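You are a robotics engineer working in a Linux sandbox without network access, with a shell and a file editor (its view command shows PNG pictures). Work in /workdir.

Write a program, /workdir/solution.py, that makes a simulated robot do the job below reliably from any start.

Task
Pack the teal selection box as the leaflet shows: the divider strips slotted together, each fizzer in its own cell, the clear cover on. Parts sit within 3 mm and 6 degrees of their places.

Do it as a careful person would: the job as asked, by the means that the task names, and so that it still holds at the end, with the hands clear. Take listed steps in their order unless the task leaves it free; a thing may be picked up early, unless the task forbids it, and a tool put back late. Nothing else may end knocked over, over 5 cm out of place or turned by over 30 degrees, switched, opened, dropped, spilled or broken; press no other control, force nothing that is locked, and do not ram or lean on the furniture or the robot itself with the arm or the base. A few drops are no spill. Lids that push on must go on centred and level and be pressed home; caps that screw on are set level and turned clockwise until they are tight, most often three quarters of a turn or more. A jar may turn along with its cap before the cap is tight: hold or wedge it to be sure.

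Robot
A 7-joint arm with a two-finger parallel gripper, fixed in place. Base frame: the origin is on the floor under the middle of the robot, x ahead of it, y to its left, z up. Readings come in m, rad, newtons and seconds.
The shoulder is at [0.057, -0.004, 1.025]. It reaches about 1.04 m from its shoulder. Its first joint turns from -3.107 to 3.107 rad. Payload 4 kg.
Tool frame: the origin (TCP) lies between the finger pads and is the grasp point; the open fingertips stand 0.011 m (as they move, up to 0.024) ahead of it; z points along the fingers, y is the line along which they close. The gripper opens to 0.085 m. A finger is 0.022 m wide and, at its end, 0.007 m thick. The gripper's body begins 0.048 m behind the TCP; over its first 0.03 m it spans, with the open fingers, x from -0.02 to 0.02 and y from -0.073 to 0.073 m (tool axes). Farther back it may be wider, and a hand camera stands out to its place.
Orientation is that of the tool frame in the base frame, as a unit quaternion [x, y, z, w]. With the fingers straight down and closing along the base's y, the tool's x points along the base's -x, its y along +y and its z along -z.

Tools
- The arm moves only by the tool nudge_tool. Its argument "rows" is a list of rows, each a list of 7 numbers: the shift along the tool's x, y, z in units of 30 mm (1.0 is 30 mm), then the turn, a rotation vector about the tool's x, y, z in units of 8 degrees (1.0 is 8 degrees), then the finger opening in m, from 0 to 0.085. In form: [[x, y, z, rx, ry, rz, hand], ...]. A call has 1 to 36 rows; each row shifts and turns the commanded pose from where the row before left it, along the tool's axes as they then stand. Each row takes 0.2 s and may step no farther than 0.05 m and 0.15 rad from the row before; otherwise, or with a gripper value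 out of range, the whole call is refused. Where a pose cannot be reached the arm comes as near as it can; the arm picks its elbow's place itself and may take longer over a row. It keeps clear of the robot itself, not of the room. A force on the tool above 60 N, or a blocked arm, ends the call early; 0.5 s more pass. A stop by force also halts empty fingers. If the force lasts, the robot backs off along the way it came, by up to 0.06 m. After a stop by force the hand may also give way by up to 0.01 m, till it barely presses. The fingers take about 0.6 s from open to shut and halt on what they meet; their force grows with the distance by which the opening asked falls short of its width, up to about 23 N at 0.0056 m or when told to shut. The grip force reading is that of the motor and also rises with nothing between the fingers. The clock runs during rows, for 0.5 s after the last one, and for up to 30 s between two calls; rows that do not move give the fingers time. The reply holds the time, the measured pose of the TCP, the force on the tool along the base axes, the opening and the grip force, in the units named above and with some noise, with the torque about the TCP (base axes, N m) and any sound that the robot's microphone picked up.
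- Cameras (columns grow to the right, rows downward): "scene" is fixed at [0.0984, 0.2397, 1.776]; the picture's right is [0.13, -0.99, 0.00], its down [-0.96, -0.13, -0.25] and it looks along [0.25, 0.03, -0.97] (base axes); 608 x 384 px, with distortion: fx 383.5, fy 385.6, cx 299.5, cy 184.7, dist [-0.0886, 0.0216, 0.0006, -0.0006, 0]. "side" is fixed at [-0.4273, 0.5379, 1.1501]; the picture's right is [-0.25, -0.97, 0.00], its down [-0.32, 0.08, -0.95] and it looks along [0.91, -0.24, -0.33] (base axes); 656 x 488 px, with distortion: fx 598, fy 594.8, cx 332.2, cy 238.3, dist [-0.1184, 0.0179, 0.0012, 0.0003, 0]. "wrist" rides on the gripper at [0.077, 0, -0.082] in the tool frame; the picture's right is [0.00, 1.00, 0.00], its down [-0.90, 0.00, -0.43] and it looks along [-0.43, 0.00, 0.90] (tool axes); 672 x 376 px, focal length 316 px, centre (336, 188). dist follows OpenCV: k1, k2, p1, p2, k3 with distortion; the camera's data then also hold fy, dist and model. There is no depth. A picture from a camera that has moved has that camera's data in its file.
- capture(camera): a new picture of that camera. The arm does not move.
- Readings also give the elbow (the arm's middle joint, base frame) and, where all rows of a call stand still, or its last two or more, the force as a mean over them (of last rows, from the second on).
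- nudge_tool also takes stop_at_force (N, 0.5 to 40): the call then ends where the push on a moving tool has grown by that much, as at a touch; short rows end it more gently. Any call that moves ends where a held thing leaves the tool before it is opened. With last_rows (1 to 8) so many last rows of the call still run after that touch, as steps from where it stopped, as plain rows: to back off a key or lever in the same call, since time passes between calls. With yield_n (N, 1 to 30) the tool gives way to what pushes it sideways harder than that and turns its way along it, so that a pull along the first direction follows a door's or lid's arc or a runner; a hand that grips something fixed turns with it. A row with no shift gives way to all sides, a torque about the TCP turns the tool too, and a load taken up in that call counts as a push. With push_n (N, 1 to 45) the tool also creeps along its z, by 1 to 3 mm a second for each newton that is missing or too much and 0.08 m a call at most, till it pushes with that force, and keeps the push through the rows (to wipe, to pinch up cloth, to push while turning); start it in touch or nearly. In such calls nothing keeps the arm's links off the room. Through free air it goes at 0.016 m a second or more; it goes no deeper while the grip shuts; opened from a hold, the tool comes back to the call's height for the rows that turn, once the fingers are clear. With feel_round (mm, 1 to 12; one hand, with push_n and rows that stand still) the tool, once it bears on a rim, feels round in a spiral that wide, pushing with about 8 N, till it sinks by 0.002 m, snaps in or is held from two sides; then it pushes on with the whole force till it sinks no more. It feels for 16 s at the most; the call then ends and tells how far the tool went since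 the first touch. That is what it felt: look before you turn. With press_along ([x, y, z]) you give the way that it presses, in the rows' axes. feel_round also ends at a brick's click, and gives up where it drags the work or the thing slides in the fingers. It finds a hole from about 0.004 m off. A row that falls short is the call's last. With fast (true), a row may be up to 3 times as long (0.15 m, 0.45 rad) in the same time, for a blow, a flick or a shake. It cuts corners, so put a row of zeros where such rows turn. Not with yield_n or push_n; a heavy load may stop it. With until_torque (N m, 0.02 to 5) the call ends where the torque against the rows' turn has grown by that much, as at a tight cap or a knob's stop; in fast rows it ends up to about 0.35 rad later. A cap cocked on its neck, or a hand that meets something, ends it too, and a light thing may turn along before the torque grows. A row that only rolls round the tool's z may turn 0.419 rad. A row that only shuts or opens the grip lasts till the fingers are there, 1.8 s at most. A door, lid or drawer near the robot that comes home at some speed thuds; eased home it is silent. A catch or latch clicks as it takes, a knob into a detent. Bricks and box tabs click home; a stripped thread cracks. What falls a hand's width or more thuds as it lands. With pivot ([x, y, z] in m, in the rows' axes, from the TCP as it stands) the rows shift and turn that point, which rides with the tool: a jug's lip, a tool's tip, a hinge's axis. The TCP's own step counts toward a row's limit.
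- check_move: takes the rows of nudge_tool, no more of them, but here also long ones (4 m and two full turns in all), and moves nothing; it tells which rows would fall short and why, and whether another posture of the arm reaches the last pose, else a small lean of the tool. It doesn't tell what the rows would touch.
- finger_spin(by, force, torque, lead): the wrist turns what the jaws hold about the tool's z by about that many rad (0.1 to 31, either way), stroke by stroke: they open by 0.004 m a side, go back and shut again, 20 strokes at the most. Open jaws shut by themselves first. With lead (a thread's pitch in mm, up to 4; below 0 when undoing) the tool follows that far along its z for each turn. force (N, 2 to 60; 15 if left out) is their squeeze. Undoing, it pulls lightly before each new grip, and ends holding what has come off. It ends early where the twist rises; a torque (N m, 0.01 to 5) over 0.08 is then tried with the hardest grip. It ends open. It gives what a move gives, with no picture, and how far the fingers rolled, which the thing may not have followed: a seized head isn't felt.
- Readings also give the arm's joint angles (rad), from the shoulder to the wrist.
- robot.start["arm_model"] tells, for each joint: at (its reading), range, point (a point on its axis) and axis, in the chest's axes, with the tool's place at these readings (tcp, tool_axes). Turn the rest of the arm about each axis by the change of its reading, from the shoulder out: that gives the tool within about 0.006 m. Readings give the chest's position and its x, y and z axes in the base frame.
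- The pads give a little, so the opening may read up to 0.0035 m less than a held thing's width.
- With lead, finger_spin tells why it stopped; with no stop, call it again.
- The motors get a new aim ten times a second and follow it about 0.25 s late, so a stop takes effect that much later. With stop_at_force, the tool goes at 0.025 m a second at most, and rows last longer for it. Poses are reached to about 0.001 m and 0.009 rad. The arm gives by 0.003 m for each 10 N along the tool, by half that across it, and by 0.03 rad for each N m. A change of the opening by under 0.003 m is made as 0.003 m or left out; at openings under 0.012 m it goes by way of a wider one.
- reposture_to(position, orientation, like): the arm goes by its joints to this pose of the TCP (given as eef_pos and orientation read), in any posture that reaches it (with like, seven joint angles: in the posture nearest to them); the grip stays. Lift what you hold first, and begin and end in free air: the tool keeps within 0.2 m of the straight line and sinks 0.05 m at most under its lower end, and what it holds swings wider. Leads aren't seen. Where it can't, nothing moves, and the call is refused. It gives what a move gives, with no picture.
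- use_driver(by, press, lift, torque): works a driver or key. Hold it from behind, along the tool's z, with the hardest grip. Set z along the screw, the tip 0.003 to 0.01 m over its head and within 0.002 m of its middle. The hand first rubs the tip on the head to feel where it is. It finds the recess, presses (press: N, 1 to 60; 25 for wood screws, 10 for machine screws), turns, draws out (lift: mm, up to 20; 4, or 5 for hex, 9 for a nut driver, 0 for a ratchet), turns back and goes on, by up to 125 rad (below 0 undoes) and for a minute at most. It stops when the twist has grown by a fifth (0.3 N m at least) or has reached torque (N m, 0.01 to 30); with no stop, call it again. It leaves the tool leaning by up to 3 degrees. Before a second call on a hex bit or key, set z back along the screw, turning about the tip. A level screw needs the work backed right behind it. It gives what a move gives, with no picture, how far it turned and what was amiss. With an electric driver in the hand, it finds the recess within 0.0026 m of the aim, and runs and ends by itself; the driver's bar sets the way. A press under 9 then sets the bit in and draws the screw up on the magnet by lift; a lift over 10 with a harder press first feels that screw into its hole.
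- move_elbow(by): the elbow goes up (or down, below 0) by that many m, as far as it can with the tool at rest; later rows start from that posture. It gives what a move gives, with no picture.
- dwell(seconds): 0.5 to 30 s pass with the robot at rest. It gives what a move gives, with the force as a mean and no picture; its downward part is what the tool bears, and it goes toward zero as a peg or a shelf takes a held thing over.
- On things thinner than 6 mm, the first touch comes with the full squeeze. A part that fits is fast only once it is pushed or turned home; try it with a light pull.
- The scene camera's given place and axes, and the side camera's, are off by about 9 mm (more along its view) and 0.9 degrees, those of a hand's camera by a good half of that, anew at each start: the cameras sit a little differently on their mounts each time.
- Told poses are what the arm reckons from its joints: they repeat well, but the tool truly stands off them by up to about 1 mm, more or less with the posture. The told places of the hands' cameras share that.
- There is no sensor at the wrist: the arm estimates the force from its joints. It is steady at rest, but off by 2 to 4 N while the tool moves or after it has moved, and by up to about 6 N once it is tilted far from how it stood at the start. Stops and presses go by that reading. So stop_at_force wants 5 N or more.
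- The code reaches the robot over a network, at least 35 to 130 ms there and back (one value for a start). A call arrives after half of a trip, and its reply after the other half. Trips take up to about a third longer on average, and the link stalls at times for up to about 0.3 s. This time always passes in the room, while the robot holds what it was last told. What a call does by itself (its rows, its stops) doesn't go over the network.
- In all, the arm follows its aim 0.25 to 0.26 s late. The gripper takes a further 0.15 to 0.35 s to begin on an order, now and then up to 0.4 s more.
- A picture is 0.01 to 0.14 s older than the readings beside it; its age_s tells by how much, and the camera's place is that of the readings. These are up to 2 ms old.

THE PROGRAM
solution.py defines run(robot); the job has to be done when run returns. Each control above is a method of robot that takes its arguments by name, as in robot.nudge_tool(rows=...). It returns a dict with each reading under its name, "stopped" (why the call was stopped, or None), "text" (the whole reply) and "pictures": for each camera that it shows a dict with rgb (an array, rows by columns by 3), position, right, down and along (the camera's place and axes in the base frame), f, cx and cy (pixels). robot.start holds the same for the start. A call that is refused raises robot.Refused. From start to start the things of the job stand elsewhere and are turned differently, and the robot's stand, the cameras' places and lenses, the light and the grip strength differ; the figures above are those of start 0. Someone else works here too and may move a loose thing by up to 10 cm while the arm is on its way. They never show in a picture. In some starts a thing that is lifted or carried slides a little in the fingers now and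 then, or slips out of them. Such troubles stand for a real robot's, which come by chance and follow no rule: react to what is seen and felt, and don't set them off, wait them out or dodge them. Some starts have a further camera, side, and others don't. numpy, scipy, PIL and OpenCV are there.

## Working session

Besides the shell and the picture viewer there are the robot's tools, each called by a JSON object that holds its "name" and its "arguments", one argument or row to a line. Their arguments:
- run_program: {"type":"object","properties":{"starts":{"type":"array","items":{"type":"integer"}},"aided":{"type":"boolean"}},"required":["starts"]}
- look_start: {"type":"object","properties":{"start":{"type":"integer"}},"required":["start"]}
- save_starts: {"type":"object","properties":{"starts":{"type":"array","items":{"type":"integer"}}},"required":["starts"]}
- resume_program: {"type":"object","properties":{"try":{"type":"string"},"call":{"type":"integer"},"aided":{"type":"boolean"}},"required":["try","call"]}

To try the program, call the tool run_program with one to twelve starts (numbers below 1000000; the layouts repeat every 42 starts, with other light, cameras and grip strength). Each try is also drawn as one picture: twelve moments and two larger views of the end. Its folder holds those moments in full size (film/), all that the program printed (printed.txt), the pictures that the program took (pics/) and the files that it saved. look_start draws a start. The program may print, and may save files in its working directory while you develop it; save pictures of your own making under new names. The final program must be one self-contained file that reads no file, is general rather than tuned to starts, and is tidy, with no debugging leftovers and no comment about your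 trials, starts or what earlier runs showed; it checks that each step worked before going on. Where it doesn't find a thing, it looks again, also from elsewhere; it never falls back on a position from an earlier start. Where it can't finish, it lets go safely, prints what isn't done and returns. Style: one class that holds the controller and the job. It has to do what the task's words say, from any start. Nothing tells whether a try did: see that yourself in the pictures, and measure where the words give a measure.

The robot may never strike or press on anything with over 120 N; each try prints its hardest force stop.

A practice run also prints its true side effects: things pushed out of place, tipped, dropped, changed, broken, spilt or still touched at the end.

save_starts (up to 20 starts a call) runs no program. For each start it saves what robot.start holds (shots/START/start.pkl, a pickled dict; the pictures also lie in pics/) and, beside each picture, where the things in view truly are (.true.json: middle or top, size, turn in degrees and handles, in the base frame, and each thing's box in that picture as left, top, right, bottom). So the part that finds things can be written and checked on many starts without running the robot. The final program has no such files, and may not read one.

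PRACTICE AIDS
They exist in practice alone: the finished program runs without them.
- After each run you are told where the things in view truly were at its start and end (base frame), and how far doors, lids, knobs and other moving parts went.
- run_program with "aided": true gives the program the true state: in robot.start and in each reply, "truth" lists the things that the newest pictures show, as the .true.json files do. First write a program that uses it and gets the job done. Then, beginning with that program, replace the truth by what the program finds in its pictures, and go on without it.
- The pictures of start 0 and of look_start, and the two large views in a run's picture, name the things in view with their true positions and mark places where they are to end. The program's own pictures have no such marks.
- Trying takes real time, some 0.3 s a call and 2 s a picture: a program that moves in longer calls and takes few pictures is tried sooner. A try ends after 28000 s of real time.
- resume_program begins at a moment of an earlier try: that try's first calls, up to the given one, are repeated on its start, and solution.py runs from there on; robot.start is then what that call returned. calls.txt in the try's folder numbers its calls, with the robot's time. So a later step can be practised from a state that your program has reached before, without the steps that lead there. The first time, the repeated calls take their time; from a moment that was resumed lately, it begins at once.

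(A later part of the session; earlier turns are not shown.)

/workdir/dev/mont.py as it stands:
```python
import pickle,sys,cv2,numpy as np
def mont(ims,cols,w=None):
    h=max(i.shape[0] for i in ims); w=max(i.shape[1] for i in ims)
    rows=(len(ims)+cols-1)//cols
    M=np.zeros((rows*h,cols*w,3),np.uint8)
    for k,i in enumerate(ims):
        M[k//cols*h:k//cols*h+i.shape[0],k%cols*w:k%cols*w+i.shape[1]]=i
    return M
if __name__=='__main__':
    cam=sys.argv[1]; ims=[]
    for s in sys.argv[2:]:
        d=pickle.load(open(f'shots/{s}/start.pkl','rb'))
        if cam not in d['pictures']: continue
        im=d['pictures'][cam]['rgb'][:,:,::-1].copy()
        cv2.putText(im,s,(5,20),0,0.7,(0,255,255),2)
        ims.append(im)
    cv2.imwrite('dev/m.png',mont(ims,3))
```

View /workdir/dev/m.png

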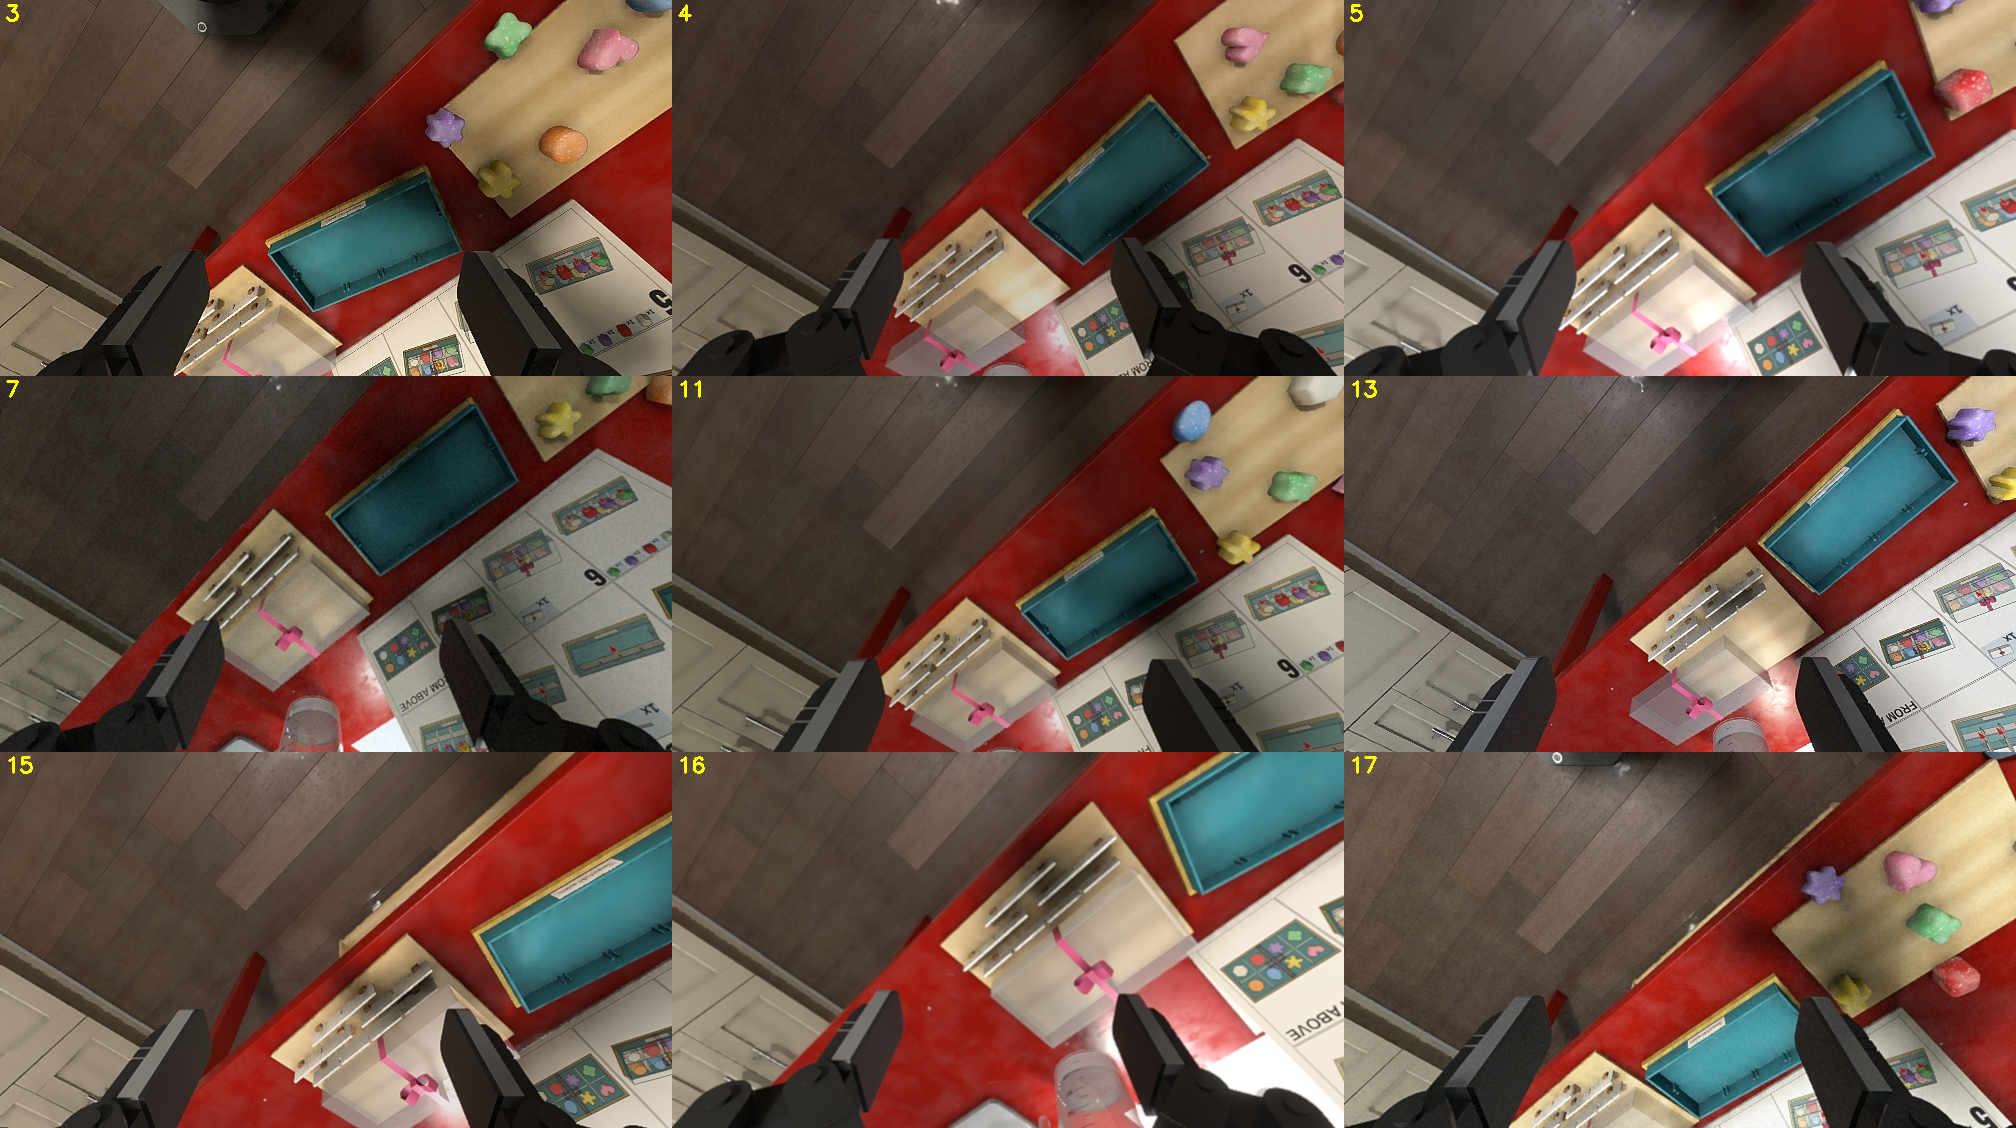

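```bash
cd /workdir; cat > dev/base.py <<'E'
import time
import numpy as np
import cv2
from scipy.spatial.transform import Rotation as Rot

def down(yaw, lean=0.0):
    """fingers down, camera on the side opposite to the heading yaw"""
    R = Rot.from_euler('z', yaw).as_matrix() @ np.diag([-1., 1., -1.])
    return R @ Rot.from_euler('y', lean).as_matrix()

class Arm:
    def __init__(s, robot):
        s.robot = robot
        s.r = robot.start
        s.sync()
        s.hand = 0.085
        s.truth = {}
        s.note(s.r)
    def note(s, r):
        t = r.get('truth')
        if t:
            s.last_truth = t
    def sync(s):
        s.p = np.array(s.r['eef_pos'], float)
        s.R = Rot.from_quat(s.r['orientation']).as_matrix()
    def rows(s, p0, R0, p, R, hand, step=0.045, turn=0.14):
        rv = Rot.from_matrix(R0.T @ R).as_rotvec()
        n = max(1, int(np.ceil(max(np.linalg.norm(p - p0) / step, np.linalg.norm(rv) / turn))))
        out = []
        Rk = R0
        for k in range(n):
            out.append([*(Rk.T @ (p - p0) / n / 0.03), *(rv / n / np.radians(8)), hand])
            Rk = Rk @ Rot.from_rotvec(rv / n).as_matrix()
        return [[float(x) for x in r] for r in out]
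    def go(s, p, R=None, hand=None, step=0.045, rest=0, **kw):
        p = np.array(p, float); R = s.R if R is None else R
        if hand is not None: s.hand = hand
        rows = s.rows(s.p, s.R, p, R, s.hand, step) + [[0]*6+[s.hand]]*rest
        for i in range(0, len(rows), 36):
            s.r = s.robot.nudge_tool(rows=rows[i:i+36], **kw)
            s.note(s.r)
            if s.r['stopped']:
                print('stopped', s.r['stopped']); s.sync(); return s.r
        s.p, s.R = p, R
        return s.r
    def err(s):
        return np.round((np.array(s.r['eef_pos'])-s.p)*1000,1), np.round(Rot.from_matrix(Rot.from_quat(s.r['orientation']).as_matrix()@s.R.T).as_rotvec(degrees=True),2)
    def look(s, target, dist, yaw, lean=0.0):
        R = down(yaw, lean)
        along = R @ np.array([-0.43, 0, 0.903])
        cam = np.array(target) - along * dist
        s.go(cam - R @ np.array([0.077, 0, -0.082]), R, rest=1)
E
cat dev/base.py > solution.py; cat >> solution.py <<'E'

def run(robot):
    a = Arm(robot)
    print(robot.start.get('truth'))
    Y = np.pi/4
    u = np.array([.7071,-.7071,0]); v = np.array([.7071,.7071,0]); z=np.array([0,0,1.])
    t0=time.time()
    a.go([0.42,0.3,1.1], down(Y)); print(a.err(), time.time()-t0, a.r['pictures'].keys()); print(a.r['text'])
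    print(a.r.keys())
    def cap():
        r=robot.capture(camera='wrist'); print(a.err(), r['time_s'], a.r['joint angles'])
    L=np.array([0.63,0.475,0.873])
    a.look(L, 0.36, Y, -0.5); cap()
    a.look(L+0.11*u-0.04*v-0.055*z, 0.2, Y, -0.3); cap()
    a.look(L-0.11*u-0.04*v-0.055*z, 0.2, Y, -0.3); cap()
    a.look(L-0.11*u+0.04*v+0.055*z, 0.2, Y, -0.3); cap()
    a.look(L+0.11*u+0.04*v+0.055*z, 0.2, Y, -0.3); cap()
    B=np.array([0.465,0.358,0.754])
    a.look(B, 0.3, Y); cap()
    a.look(B, 0.17, Y); cap()
    a.look(B, 0.2, Y, -0.4); cap()
    a.look(B, 0.3, Y); 
    S=np.array([0.625,0.07,0.758])
    a.look(S, 0.3, Y); cap()
    a.look(S, 0.17, Y); cap()
    a.look(S, 0.18, Y, -0.5); cap()
    C=np.array([0.697,0.138,0.78])
    a.look(C, 0.2, Y); cap()
    a.look(C, 0.2, Y+np.pi/2); cap()
    a.look(C, 0.2, Y+np.pi/2,-0.5); cap()
    a.look(C, 0.35, Y); 
    F=np.array([0.263,0.55,0.76])
    a.look(F, 0.35, Y); cap()
    a.look(F, 0.22, Y); cap()
    print(time.time()-t0)
E
```

```text
(no output)
```

{"name": "run_program", "arguments": {
  "starts": [0],
  "aided": true
}}

```text
start 0: the program crashed; ended at 3 s after 3 calls; force stops 0; side effects: none; picture: runs/005_start0/film.png
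truly, at the start (base frame, m): selection box middle [0.465, 0.358, 0.754], turned -44.0 degrees; long divider strip middle [0.64, 0.084, 0.758], turned -46.0 degrees; selection box cover middle [0.697, 0.138, 0.774], turned -46.0 degrees; short divider strip middle [0.581, 0.112, 0.758], turned -46.0 degrees; short divider strip middle [0.665, 0.024, 0.758], turned -46.0 degrees; short divider strip middle [0.607, 0.052, 0.758], turned -46.0 degrees; heart fizzer middle [0.25, 0.479, 0.763], turned -51.0 degrees; star fizzer middle [0.388, 0.497, 0.763], turned 32.0 degrees; egg fizzer middle [0.186, 0.436, 0.754], turned 125.0 degrees; round fizzer middle [0.167, 0.556, 0.763], turned -99.0 degrees; clover fizzer middle [0.315, 0.533, 0.763], turned -51.0 degrees; flower fizzer middle [0.263, 0.576, 0.763], turned 74.0 degrees; square fizzer middle [0.327, 0.603, 0.76], turned -49.0 degrees; hexagon fizzer middle [0.248, 0.646, 0.763], turned 147.0 degrees; strip and cover board middle [0.669, 0.111, 0.748], turned -46.0 degrees
truly, at the end (base frame, m): selection box middle [0.465, 0.358, 0.754], turned -44.0 degrees; long divider strip middle [0.64, 0.084, 0.758], turned -46.0 degrees; selection box cover middle [0.697, 0.138, 0.774], turned -46.0 degrees; short divider strip middle [0.581, 0.112, 0.758], turned -46.0 degrees; short divider strip middle [0.665, 0.024, 0.758], turned -46.0 degrees; short divider strip middle [0.607, 0.052, 0.758], turned -46.0 degrees; heart fizzer middle [0.25, 0.479, 0.763], turned -51.0 degrees; star fizzer middle [0.388, 0.497, 0.763], turned 32.0 degrees; egg fizzer middle [0.186, 0.436, 0.754], turned 125.0 degrees; round fizzer middle [0.167, 0.556, 0.763], turned -99.0 degrees; clover fizzer middle [0.315, 0.533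, 0.763], turned -51.0 degrees; flower fizzer middle [0.263, 0.576, 0.763], turned 74.0 degrees; square fizzer middle [0.327, 0.603, 0.76], turned -49.0 degrees; hexagon fizzer middle [0.248, 0.646, 0.763], turned 147.0 degrees; leaflet middle [0.63, 0.475, 0.873], turned -45.0 degrees; strip and cover board middle [0.669, 0.111, 0.748], turned -46.0 degrees
me': 'star fizzer', 'centre': [0.388, 0.497, 0.763], 'size': [0.038, 0.037, 0.032], 'yaw': 32.0, 'tilt': 0, 'foot_top_z': [0.747, 0.779]}, {'name': 'egg fizzer', 'centre': [0.186, 0.436, 0.754], 'size': [0.031, 0.038, 0.032], 'yaw': 125.0, 'tilt': 90, 'foot_top_z': [0.734, 0.774]}, {'name': 'round fizzer', 'centre': [0.167, 0.556, 0.763], 'size': [0.035, 0.035, 0.032], 'yaw': -99.0, 'tilt': 0, 'foot_top_z': [0.747, 0.779]}, {'name': 'clover fizzer', 'centre': [0.315, 0.533, 0.763], 'size': [0.038, 0.038, 0.032], 'yaw': -51.0, 'tilt': 0, 'foot_top_z': [0.747, 0.779]}, {'name': 'flower fizzer', 'centre': [0.263, 0.576, 0.763], 'size': [0.033, 0.037, 0.032], 'yaw': 74.0, 'tilt': 0, 'foot_top_z': [0.747, 0.779]}, {'name': 'square fizzer', 'centre': [0.327, 0.603, 0.76], 'size': [0.031, 0.031, 0.032], 'yaw': -49.0, 'tilt': 22, 'foot_top_z': [0.739, 0.781]}, {'name': 'hexagon fizzer', 'centre': [0.248, 0.646, 0.763], 'size': [0.034, 0.039, 0.032], 'yaw': 147.0, 'tilt': 0, 'foot_top_z': [0.747, 0.779]}, {'name': 'strip and cover board', 'centre': [0.669, 0.111, 0.748], 'size': [0.24, 0.204, 0.016], 'yaw': -46.0, 'tilt': 0, 'foot_top_z': [0.74, 0.755]}]
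(array([-0.1,  0.4, -1. ]), array([-0.32, -0.13, -0.08])) 1.5665359497070312 dict_keys([])
time_s: 1.8
eef_pos: [0.4199, 0.3004, 1.099]
orientation: [-0.382, 0.924, -0.003, 0.0]
ft_force: [0.2, -0.7, 1.4]
moment: [0.13, -0.13, 0.08]
grip_width: 0.0852
finger_force: 0.1
joint angles: [0.106, 0.602, -1.164, 1.192, 0.553, 1.67, 2.791]
elbow: [0.2931, 0.0159, 1.3752]
joints allow a turn about the tool's z of: [6.283, -0.524]
chest position: [-0.0, 0.0, 1.0248]
chest axes: [[1.0, 0.0, 0.0], [0.0, 1.0, 0.0], [0.0, 0.0, 1.0]]
dict_keys(['stopped', 'text', 'time_s', 'eef_pos', 'orientation', 'ft_force', 'moment', 'grip_width', 'finger_force', 'joint angles', 'elbow', "joints allow a turn about the tool's z of", 'chest position', 'chest axes', 'truth', 'pictures'])
Traceback (most recent call last):
  File "solution.py", line 65, in run
    a.look(L, 0.36, Y, -0.5); cap()
                              ~~~^^
  File "solution.py", line 63, in cap
    r=robot.capture(camera='wrist'); print(a.err(), r['time_s'], a.r['joint angles'])
                                                    ~^^^^^^^^^^
KeyError: 'time_s'
```

```bash
cd /workdir; sed -i "s/print(a.err(), r\['time_s'\], a.r/print(a.err(), list(r.keys()), a.r/; s/    print(robot.start.get('truth'))//; s/; print(a.r\['text'\])//; s/    print(a.r.keys())//; s/Y+np.pi\/2/Y-np.pi\/2/g" solution.py; ls runs/005_start0 runs/005_start0/*; cat runs/005_start0/calls.txt
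```

```text
runs/005_start0/calls.txt
runs/005_start0/film.png
runs/005_start0/printed.txt
runs/005_start0/solution.py

runs/005_start0:
calls.txt
film
film.png
pics
printed.txt
solution.py

runs/005_start0/film:
00_0s.png
01_0s.png
02_0s.png
03_0s.png
04_0s.png
05_0s.png
06_3s.png
07_3s.png
08_3s.png
09_3s.png
10_3s.png
11_3s.png

runs/005_start0/pics:
000_scene.json
000_scene.png
000_side.json
000_side.png
000_wrist.json
000_wrist.png
003_wrist.json
003_wrist.png
1 1.8 s nudge_tool
2 3.3 s nudge_tool
3 3.4 s capture
```

{"name": "run_program", "arguments": {
  "starts": [0],
  "aided": true
}}

```text
start 0: the program ran to its end; ended at 39 s after 35 calls; force stops 0; side effects: none; picture: runs/006_start0/film.png
truly, at the start (base frame, m): selection box middle [0.465, 0.358, 0.754], turned -44.0 degrees; long divider strip middle [0.64, 0.084, 0.758], turned -46.0 degrees; selection box cover middle [0.697, 0.138, 0.774], turned -46.0 degrees; short divider strip middle [0.581, 0.112, 0.758], turned -46.0 degrees; short divider strip middle [0.665, 0.024, 0.758], turned -46.0 degrees; short divider strip middle [0.607, 0.052, 0.758], turned -46.0 degrees; heart fizzer middle [0.25, 0.479, 0.763], turned -51.0 degrees; star fizzer middle [0.388, 0.497, 0.763], turned 32.0 degrees; egg fizzer middle [0.186, 0.436, 0.754], turned 125.0 degrees; round fizzer middle [0.167, 0.556, 0.763], turned -99.0 degrees; clover fizzer middle [0.315, 0.533, 0.763], turned -51.0 degrees; flower fizzer middle [0.263, 0.576, 0.763], turned 74.0 degrees; square fizzer middle [0.327, 0.603, 0.76], turned -49.0 degrees; hexagon fizzer middle [0.248, 0.646, 0.763], turned 147.0 degrees; strip and cover board middle [0.669, 0.111, 0.748], turned -46.0 degrees
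truly, at the end (base frame, m): selection box middle [0.465, 0.358, 0.754], turned -44.0 degrees; long divider strip middle [0.64, 0.084, 0.758], turned -46.0 degrees; selection box cover middle [0.697, 0.138, 0.774], turned -46.0 degrees; short divider strip middle [0.581, 0.112, 0.758], turned -46.0 degrees; short divider strip middle [0.665, 0.024, 0.758], turned -46.0 degrees; short divider strip middle [0.607, 0.052, 0.758], turned -46.0 degrees; heart fizzer middle [0.25, 0.479, 0.763], turned -51.0 degrees; star fizzer middle [0.388, 0.497, 0.763], turned 32.0 degrees; egg fizzer middle [0.186, 0.436, 0.754], turned 125.0 degrees; round fizzer middle [0.167, 0.556, 0.763], turned -99.0 degrees; clover fizzer middle [0.315, 0.533, 0.763], turned -51.0 degrees; flower fizzer middle [0.263, 0.576, 0.763], turned 74.0 degrees; square fizzer middle [0.327, 0.603, 0.76], turned -49.0 degrees; hexagon fizzer middle [0.248, 0.646, 0.763], turned 147.0 degrees; fizzer board middle [0.263, 0.53, 0.744], turned -51.0 degrees; kitchen scale tare button middle [0.302, 0.712, 0.759], slid to -0.0 (shut 0.0, open 0.002)
truly, parts that move: mould lid turns from 0 (shut) to 172 (open) degrees: -0 at the start, -0 to -0 on the way, -0 at the end; kitchen scale tare button slides from 0 (shut) to 2 (open) mm: -0 at the start, -0 to -0 on the way, -0 at the end
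n', 'truth', 'pictures'] [-0.195, 0.658, -1.393, 1.614, 0.916, 0.995, 2.569]
(array([ 0.3, -0.8, -0.6]), array([-0.09,  0.22, -0.16])) ['stopped', 'text', 'taken', 'truth', 'pictures'] [0.054, 1.066, -1.14, 1.101, 0.997, 1.175, 2.901]
(array([ 0.4, -0.2, -0.3]), array([-0.06,  0.11, -0.06])) ['stopped', 'text', 'taken', 'truth', 'pictures'] [0.4, 0.99, -1.07, 1.225, 1.031, 1.14, 2.468]
(array([ 0.6, -0.2,  0.4]), array([-0.06,  0.11, -0.06])) ['stopped', 'text', 'taken', 'truth', 'pictures'] [0.67, 1.065, -1.063, 0.463, 0.993, 1.532, 2.85]
(array([-38.8,  36.5,  -2. ]), array([ 0.19,  0.01, -0.67])) ['stopped', 'text', 'taken', 'truth', 'pictures'] [0.435, 1.197, -1.719, 0.396, 1.58, 1.67, 3.06]
(array([-39.1,  39.1,  -2.2]), array([ 0.11,  0.04, -0.69])) ['stopped', 'text', 'taken', 'truth', 'pictures'] [0.173, 1.152, -1.688, 1.496, 1.159, 1.707, 2.194]
(array([-39.4,  40.1,  -1.8]), array([-0.04,  0.11, -0.69])) ['stopped', 'text', 'taken', 'truth', 'pictures'] [0.244, 1.342, -1.539, 1.419, 1.339, 1.574, 2.255]
(array([-39.5,  39.9,  -1.7]), array([ 0.55, -0.15, -0.56])) ['stopped', 'text', 'taken', 'truth', 'pictures'] [0.044, 1.253, -1.574, 2.049, 1.688, 1.328, 1.766]
(array([-42.7,  37.6,  -2.7]), array([ 0.41, -0.08, -0.59])) ['stopped', 'text', 'taken', 'truth', 'pictures'] [-0.497, 1.215, -1.778, 1.48, 1.223, 1.791, 2.857]
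(array([-41.7,  37.5,  -2.3]), array([ 0.15, -0.06, -0.48])) ['stopped', 'text', 'taken', 'truth', 'pictures'] [-0.386, 1.391, -1.628, 1.449, 1.4, 1.644, 2.843]
(array([-42.5,  38.4,  -2.1]), array([ 0.05,  0.03, -0.59])) ['stopped', 'text', 'taken', 'truth', 'pictures'] [-0.81, 1.541, -1.754, 2.009, 1.679, 1.269, 2.69]
(array([-41.2,  37.4,  -2.6]), array([ 0.19, -0.17, -0.33])) ['stopped', 'text', 'taken', 'truth', 'pictures'] [-0.162, 1.328, -1.607, 1.054, 1.377, 1.717, 3.009]
(array([-41.2,  37.3,  -2.2]), array([ 0.17, -0.19, -0.54])) ['stopped', 'text', 'taken', 'truth', 'pictures'] [-0.138, 1.279, -1.501, 1.035, 1.285, 1.655, 1.445]
(array([-41.2,  37.6,  -2. ]), array([ 0.34, -0.14, -0.69])) ['stopped', 'text', 'taken', 'truth', 'pictures'] [0.07, 1.187, -1.274, 1.382, 1.545, 1.651, 0.97]
(array([-37.8,  41.6,  -1.1]), array([ 0.15, -0.06, -0.69])) ['stopped', 'text', 'taken', 'truth', 'pictures'] [0.843, 1.023, -1.485, 1.14, 1.04, 1.721, 1.915]
(array([-36.8,  41.5,  -1.5]), array([ 0.15, -0.06, -0.69])) ['stopped', 'text', 'taken', 'truth', 'pictures'] [0.843, 1.21, -1.388, 1.126, 1.171, 1.567, 1.979]
55.11339712142944
```

```bash
cd /workdir; head -4 runs/006_start0/printed.txt; ls runs/006_start0/pics/*.png; cat > dev/mp.py <<'E'
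import sys,cv2,glob
sys.path.insert(0,'/workdir/dev')
from mont import mont
# usage: mp.py cols scale files...
cols=int(sys.argv[1]); sc=float(sys.argv[2]); ims=[]
for f in sys.argv[3:]:
    im=cv2.imread(f); im=cv2.resize(im,None,fx=sc,fy=sc,interpolation=cv2.INTER_CUBIC if sc>1 else cv2.INTER_AREA)
    cv2.putText(im,f.split('/')[-1][:-4],(5,18),0,0.55,(0,255,255),2); ims.append(im)
cv2.imwrite('/workdir/dev/m.png',mont(ims,cols))
E
python3 dev/mp.py 3 1 $(ls runs/006_start0/pics/*wrist.png | tail -n +2)
```

```text
(array([-0.1,  0.4, -1. ]), array([-0.32, -0.13, -0.08])) 1.8715999126434326 dict_keys([])
(array([ 0.3, -0.8, -0.2]), array([-0.02,  0.21, -0.09])) ['stopped', 'text', 'taken', 'truth', 'pictures'] [-0.195, 0.658, -1.393, 1.614, 0.916, 0.995, 2.569]
(array([ 0.3, -0.8, -0.6]), array([-0.09,  0.22, -0.16])) ['stopped', 'text', 'taken', 'truth', 'pictures'] [0.054, 1.066, -1.14, 1.101, 0.997, 1.175, 2.901]
(array([ 0.4, -0.2, -0.3]), array([-0.06,  0.11, -0.06])) ['stopped', 'text', 'taken', 'truth', 'pictures'] [0.4, 0.99, -1.07, 1.225, 1.031, 1.14, 2.468]
runs/006_start0/pics/000_scene.png
runs/006_start0/pics/000_side.png
runs/006_start0/pics/000_wrist.png
runs/006_start0/pics/003_wrist.png
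runs/006_start0/pics/006_wrist.png
runs/006_start0/pics/008_wrist.png
runs/006_start0/pics/010_wrist.png
runs/006_start0/pics/013_wrist.png
runs/006_start0/pics/015_wrist.png
runs/006_start0/pics/017_wrist.png
runs/006_start0/pics/020_wrist.png
runs/006_start0/pics/023_wrist.png
runs/006_start0/pics/026_wrist.png
runs/006_start0/pics/028_wrist.png
runs/006_start0/pics/030_wrist.png
runs/006_start0/pics/033_wrist.png
runs/006_start0/pics/035_wrist.png
runs/006_start0/pics/039_wrist.png
runs/006_start0/pics/041_wrist.png
```

View /workdir/dev/m.png

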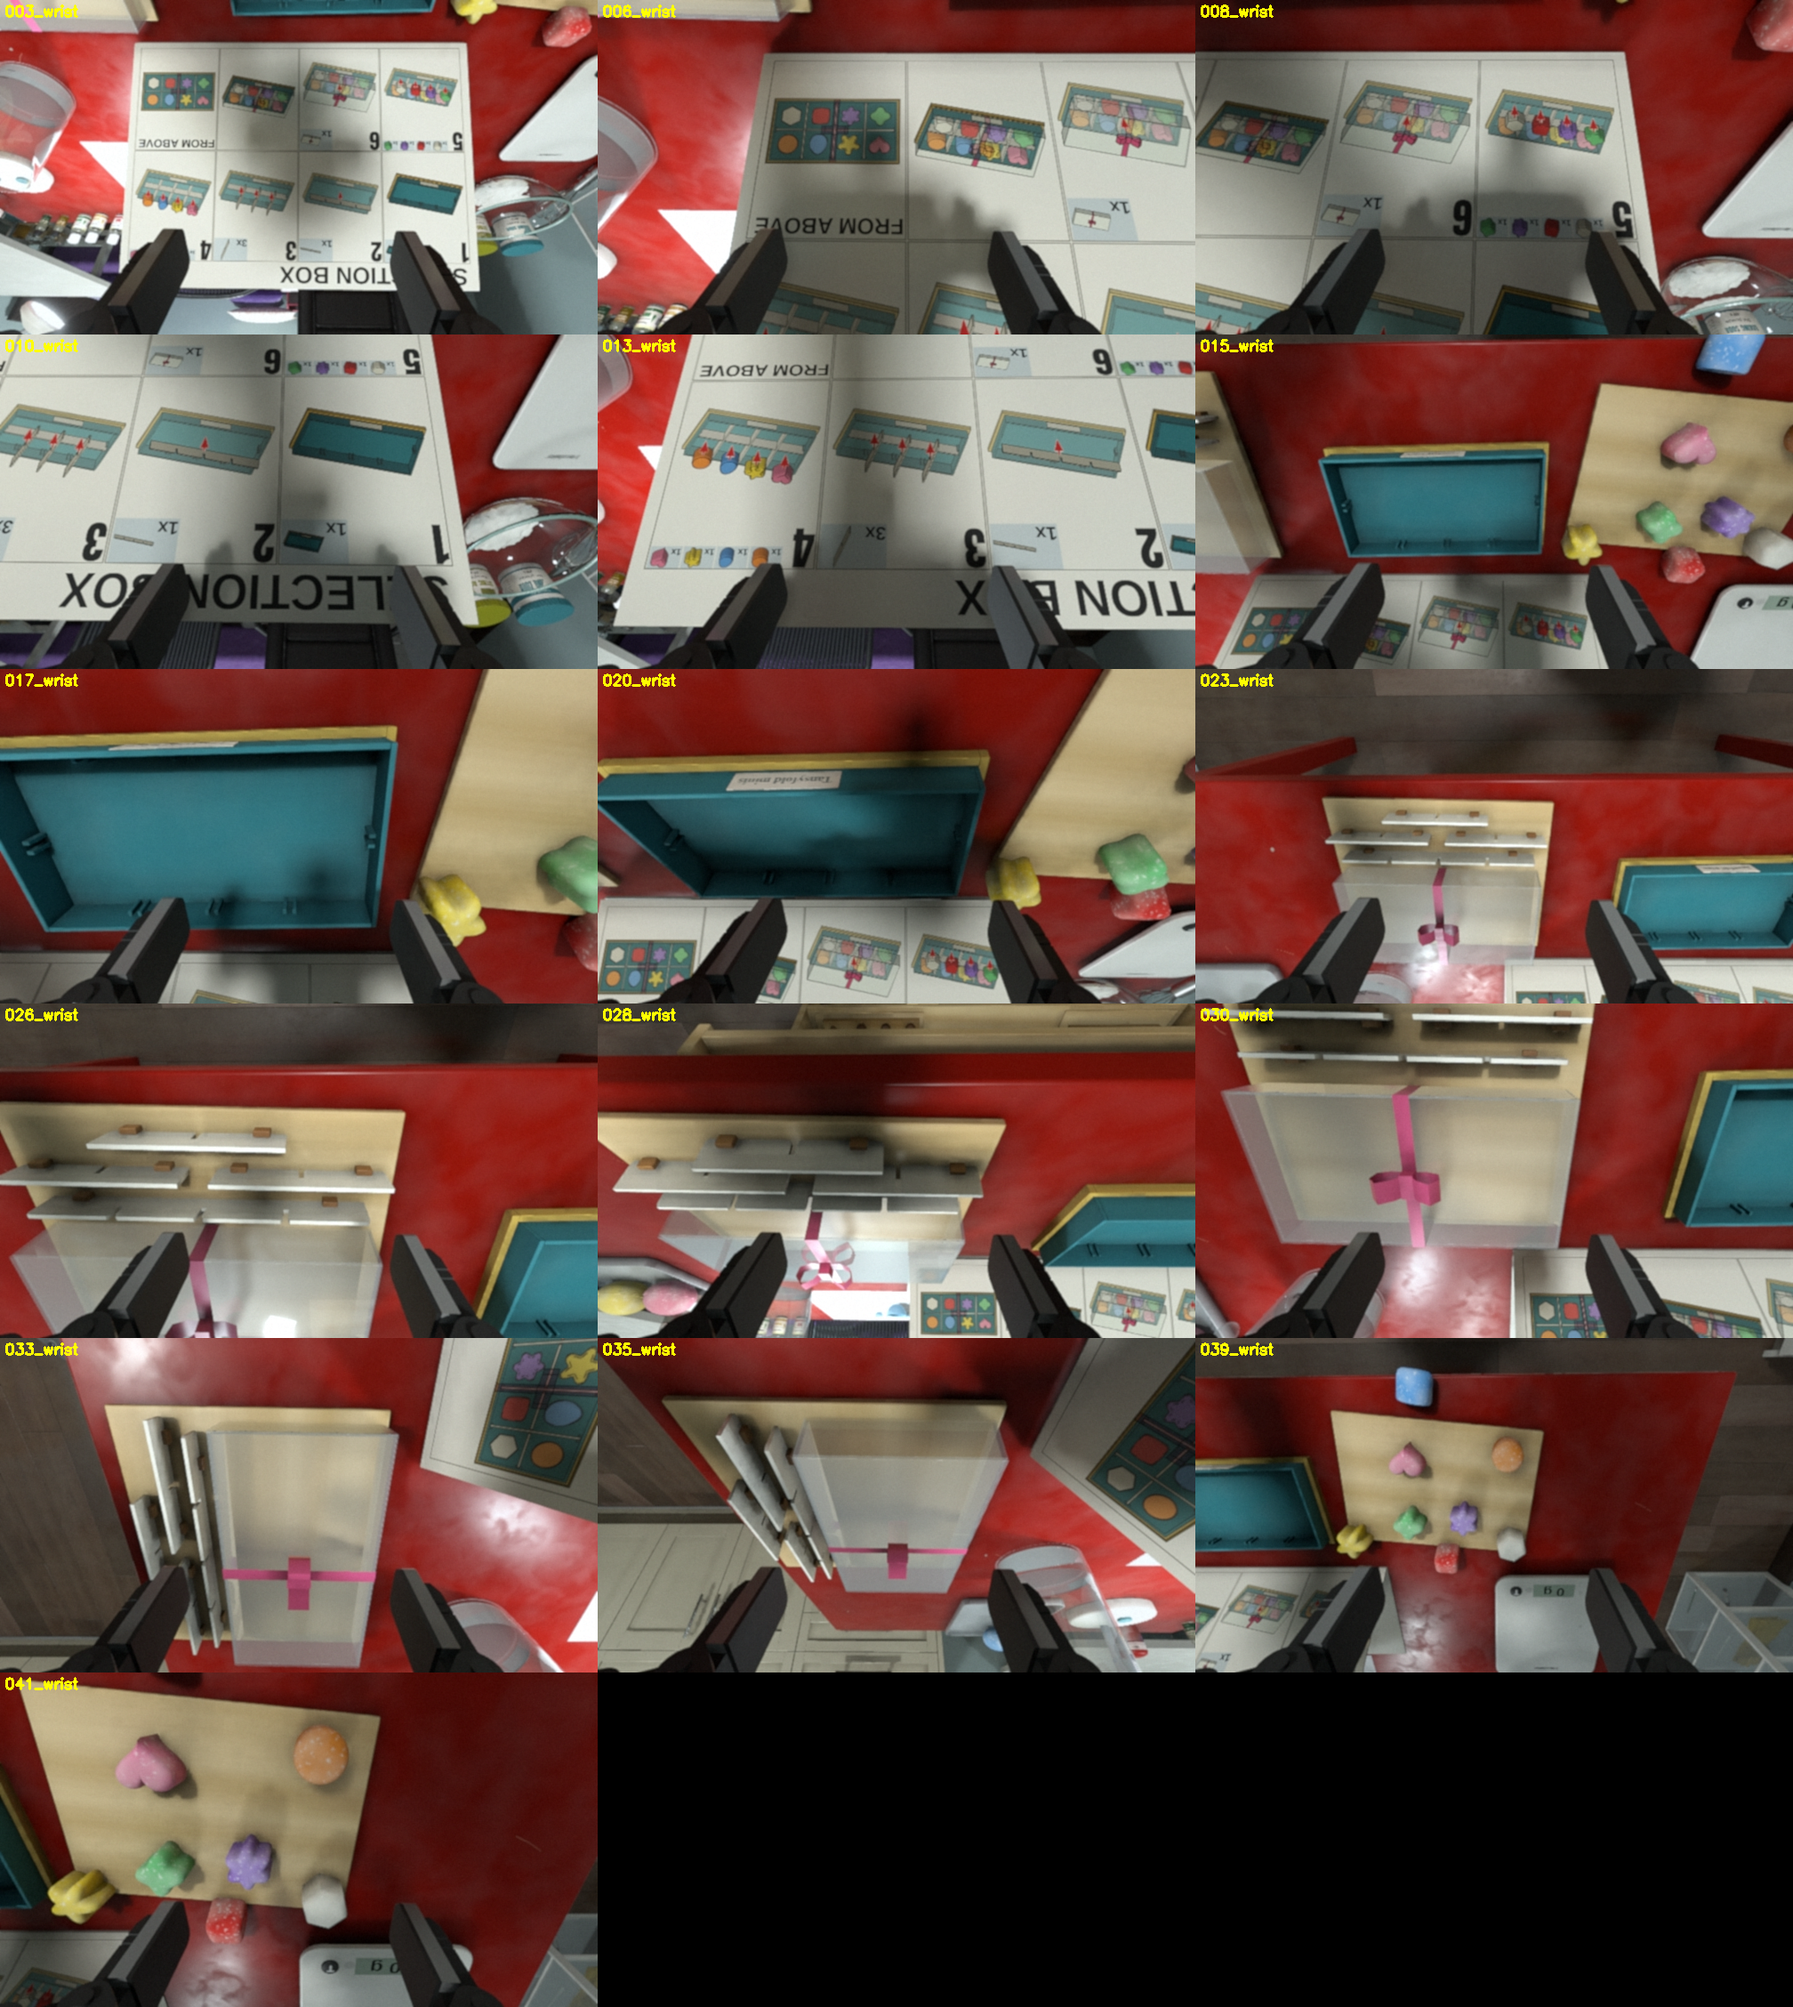

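```bash
cd /workdir; python3 - <<'E'
import cv2,numpy as np,sys
sys.path.insert(0,'dev')
from mont import mont
P='runs/006_start0/pics/'
def c(n,x0,y0,x1,y1,s,rot=True):
    im=cv2.imread(P+n+'_wrist.png')[y0:y1,x0:x1]
    if rot: im=im[::-1,::-1]
    return cv2.resize(im,None,fx=s,fy=s,interpolation=cv2.INTER_CUBIC)
ims=[c('006',180,95,350,195,5),c('006',345,105,515,205,5),c('013',100,70,270,180,5),c('008',320,85,490,185,5),c('028',170,210,340,350,4),c('030',160,150,330,270,4.5)]
cv2.imwrite('dev/m.png',mont(ims,2))
E
```

```text
(no output)
```

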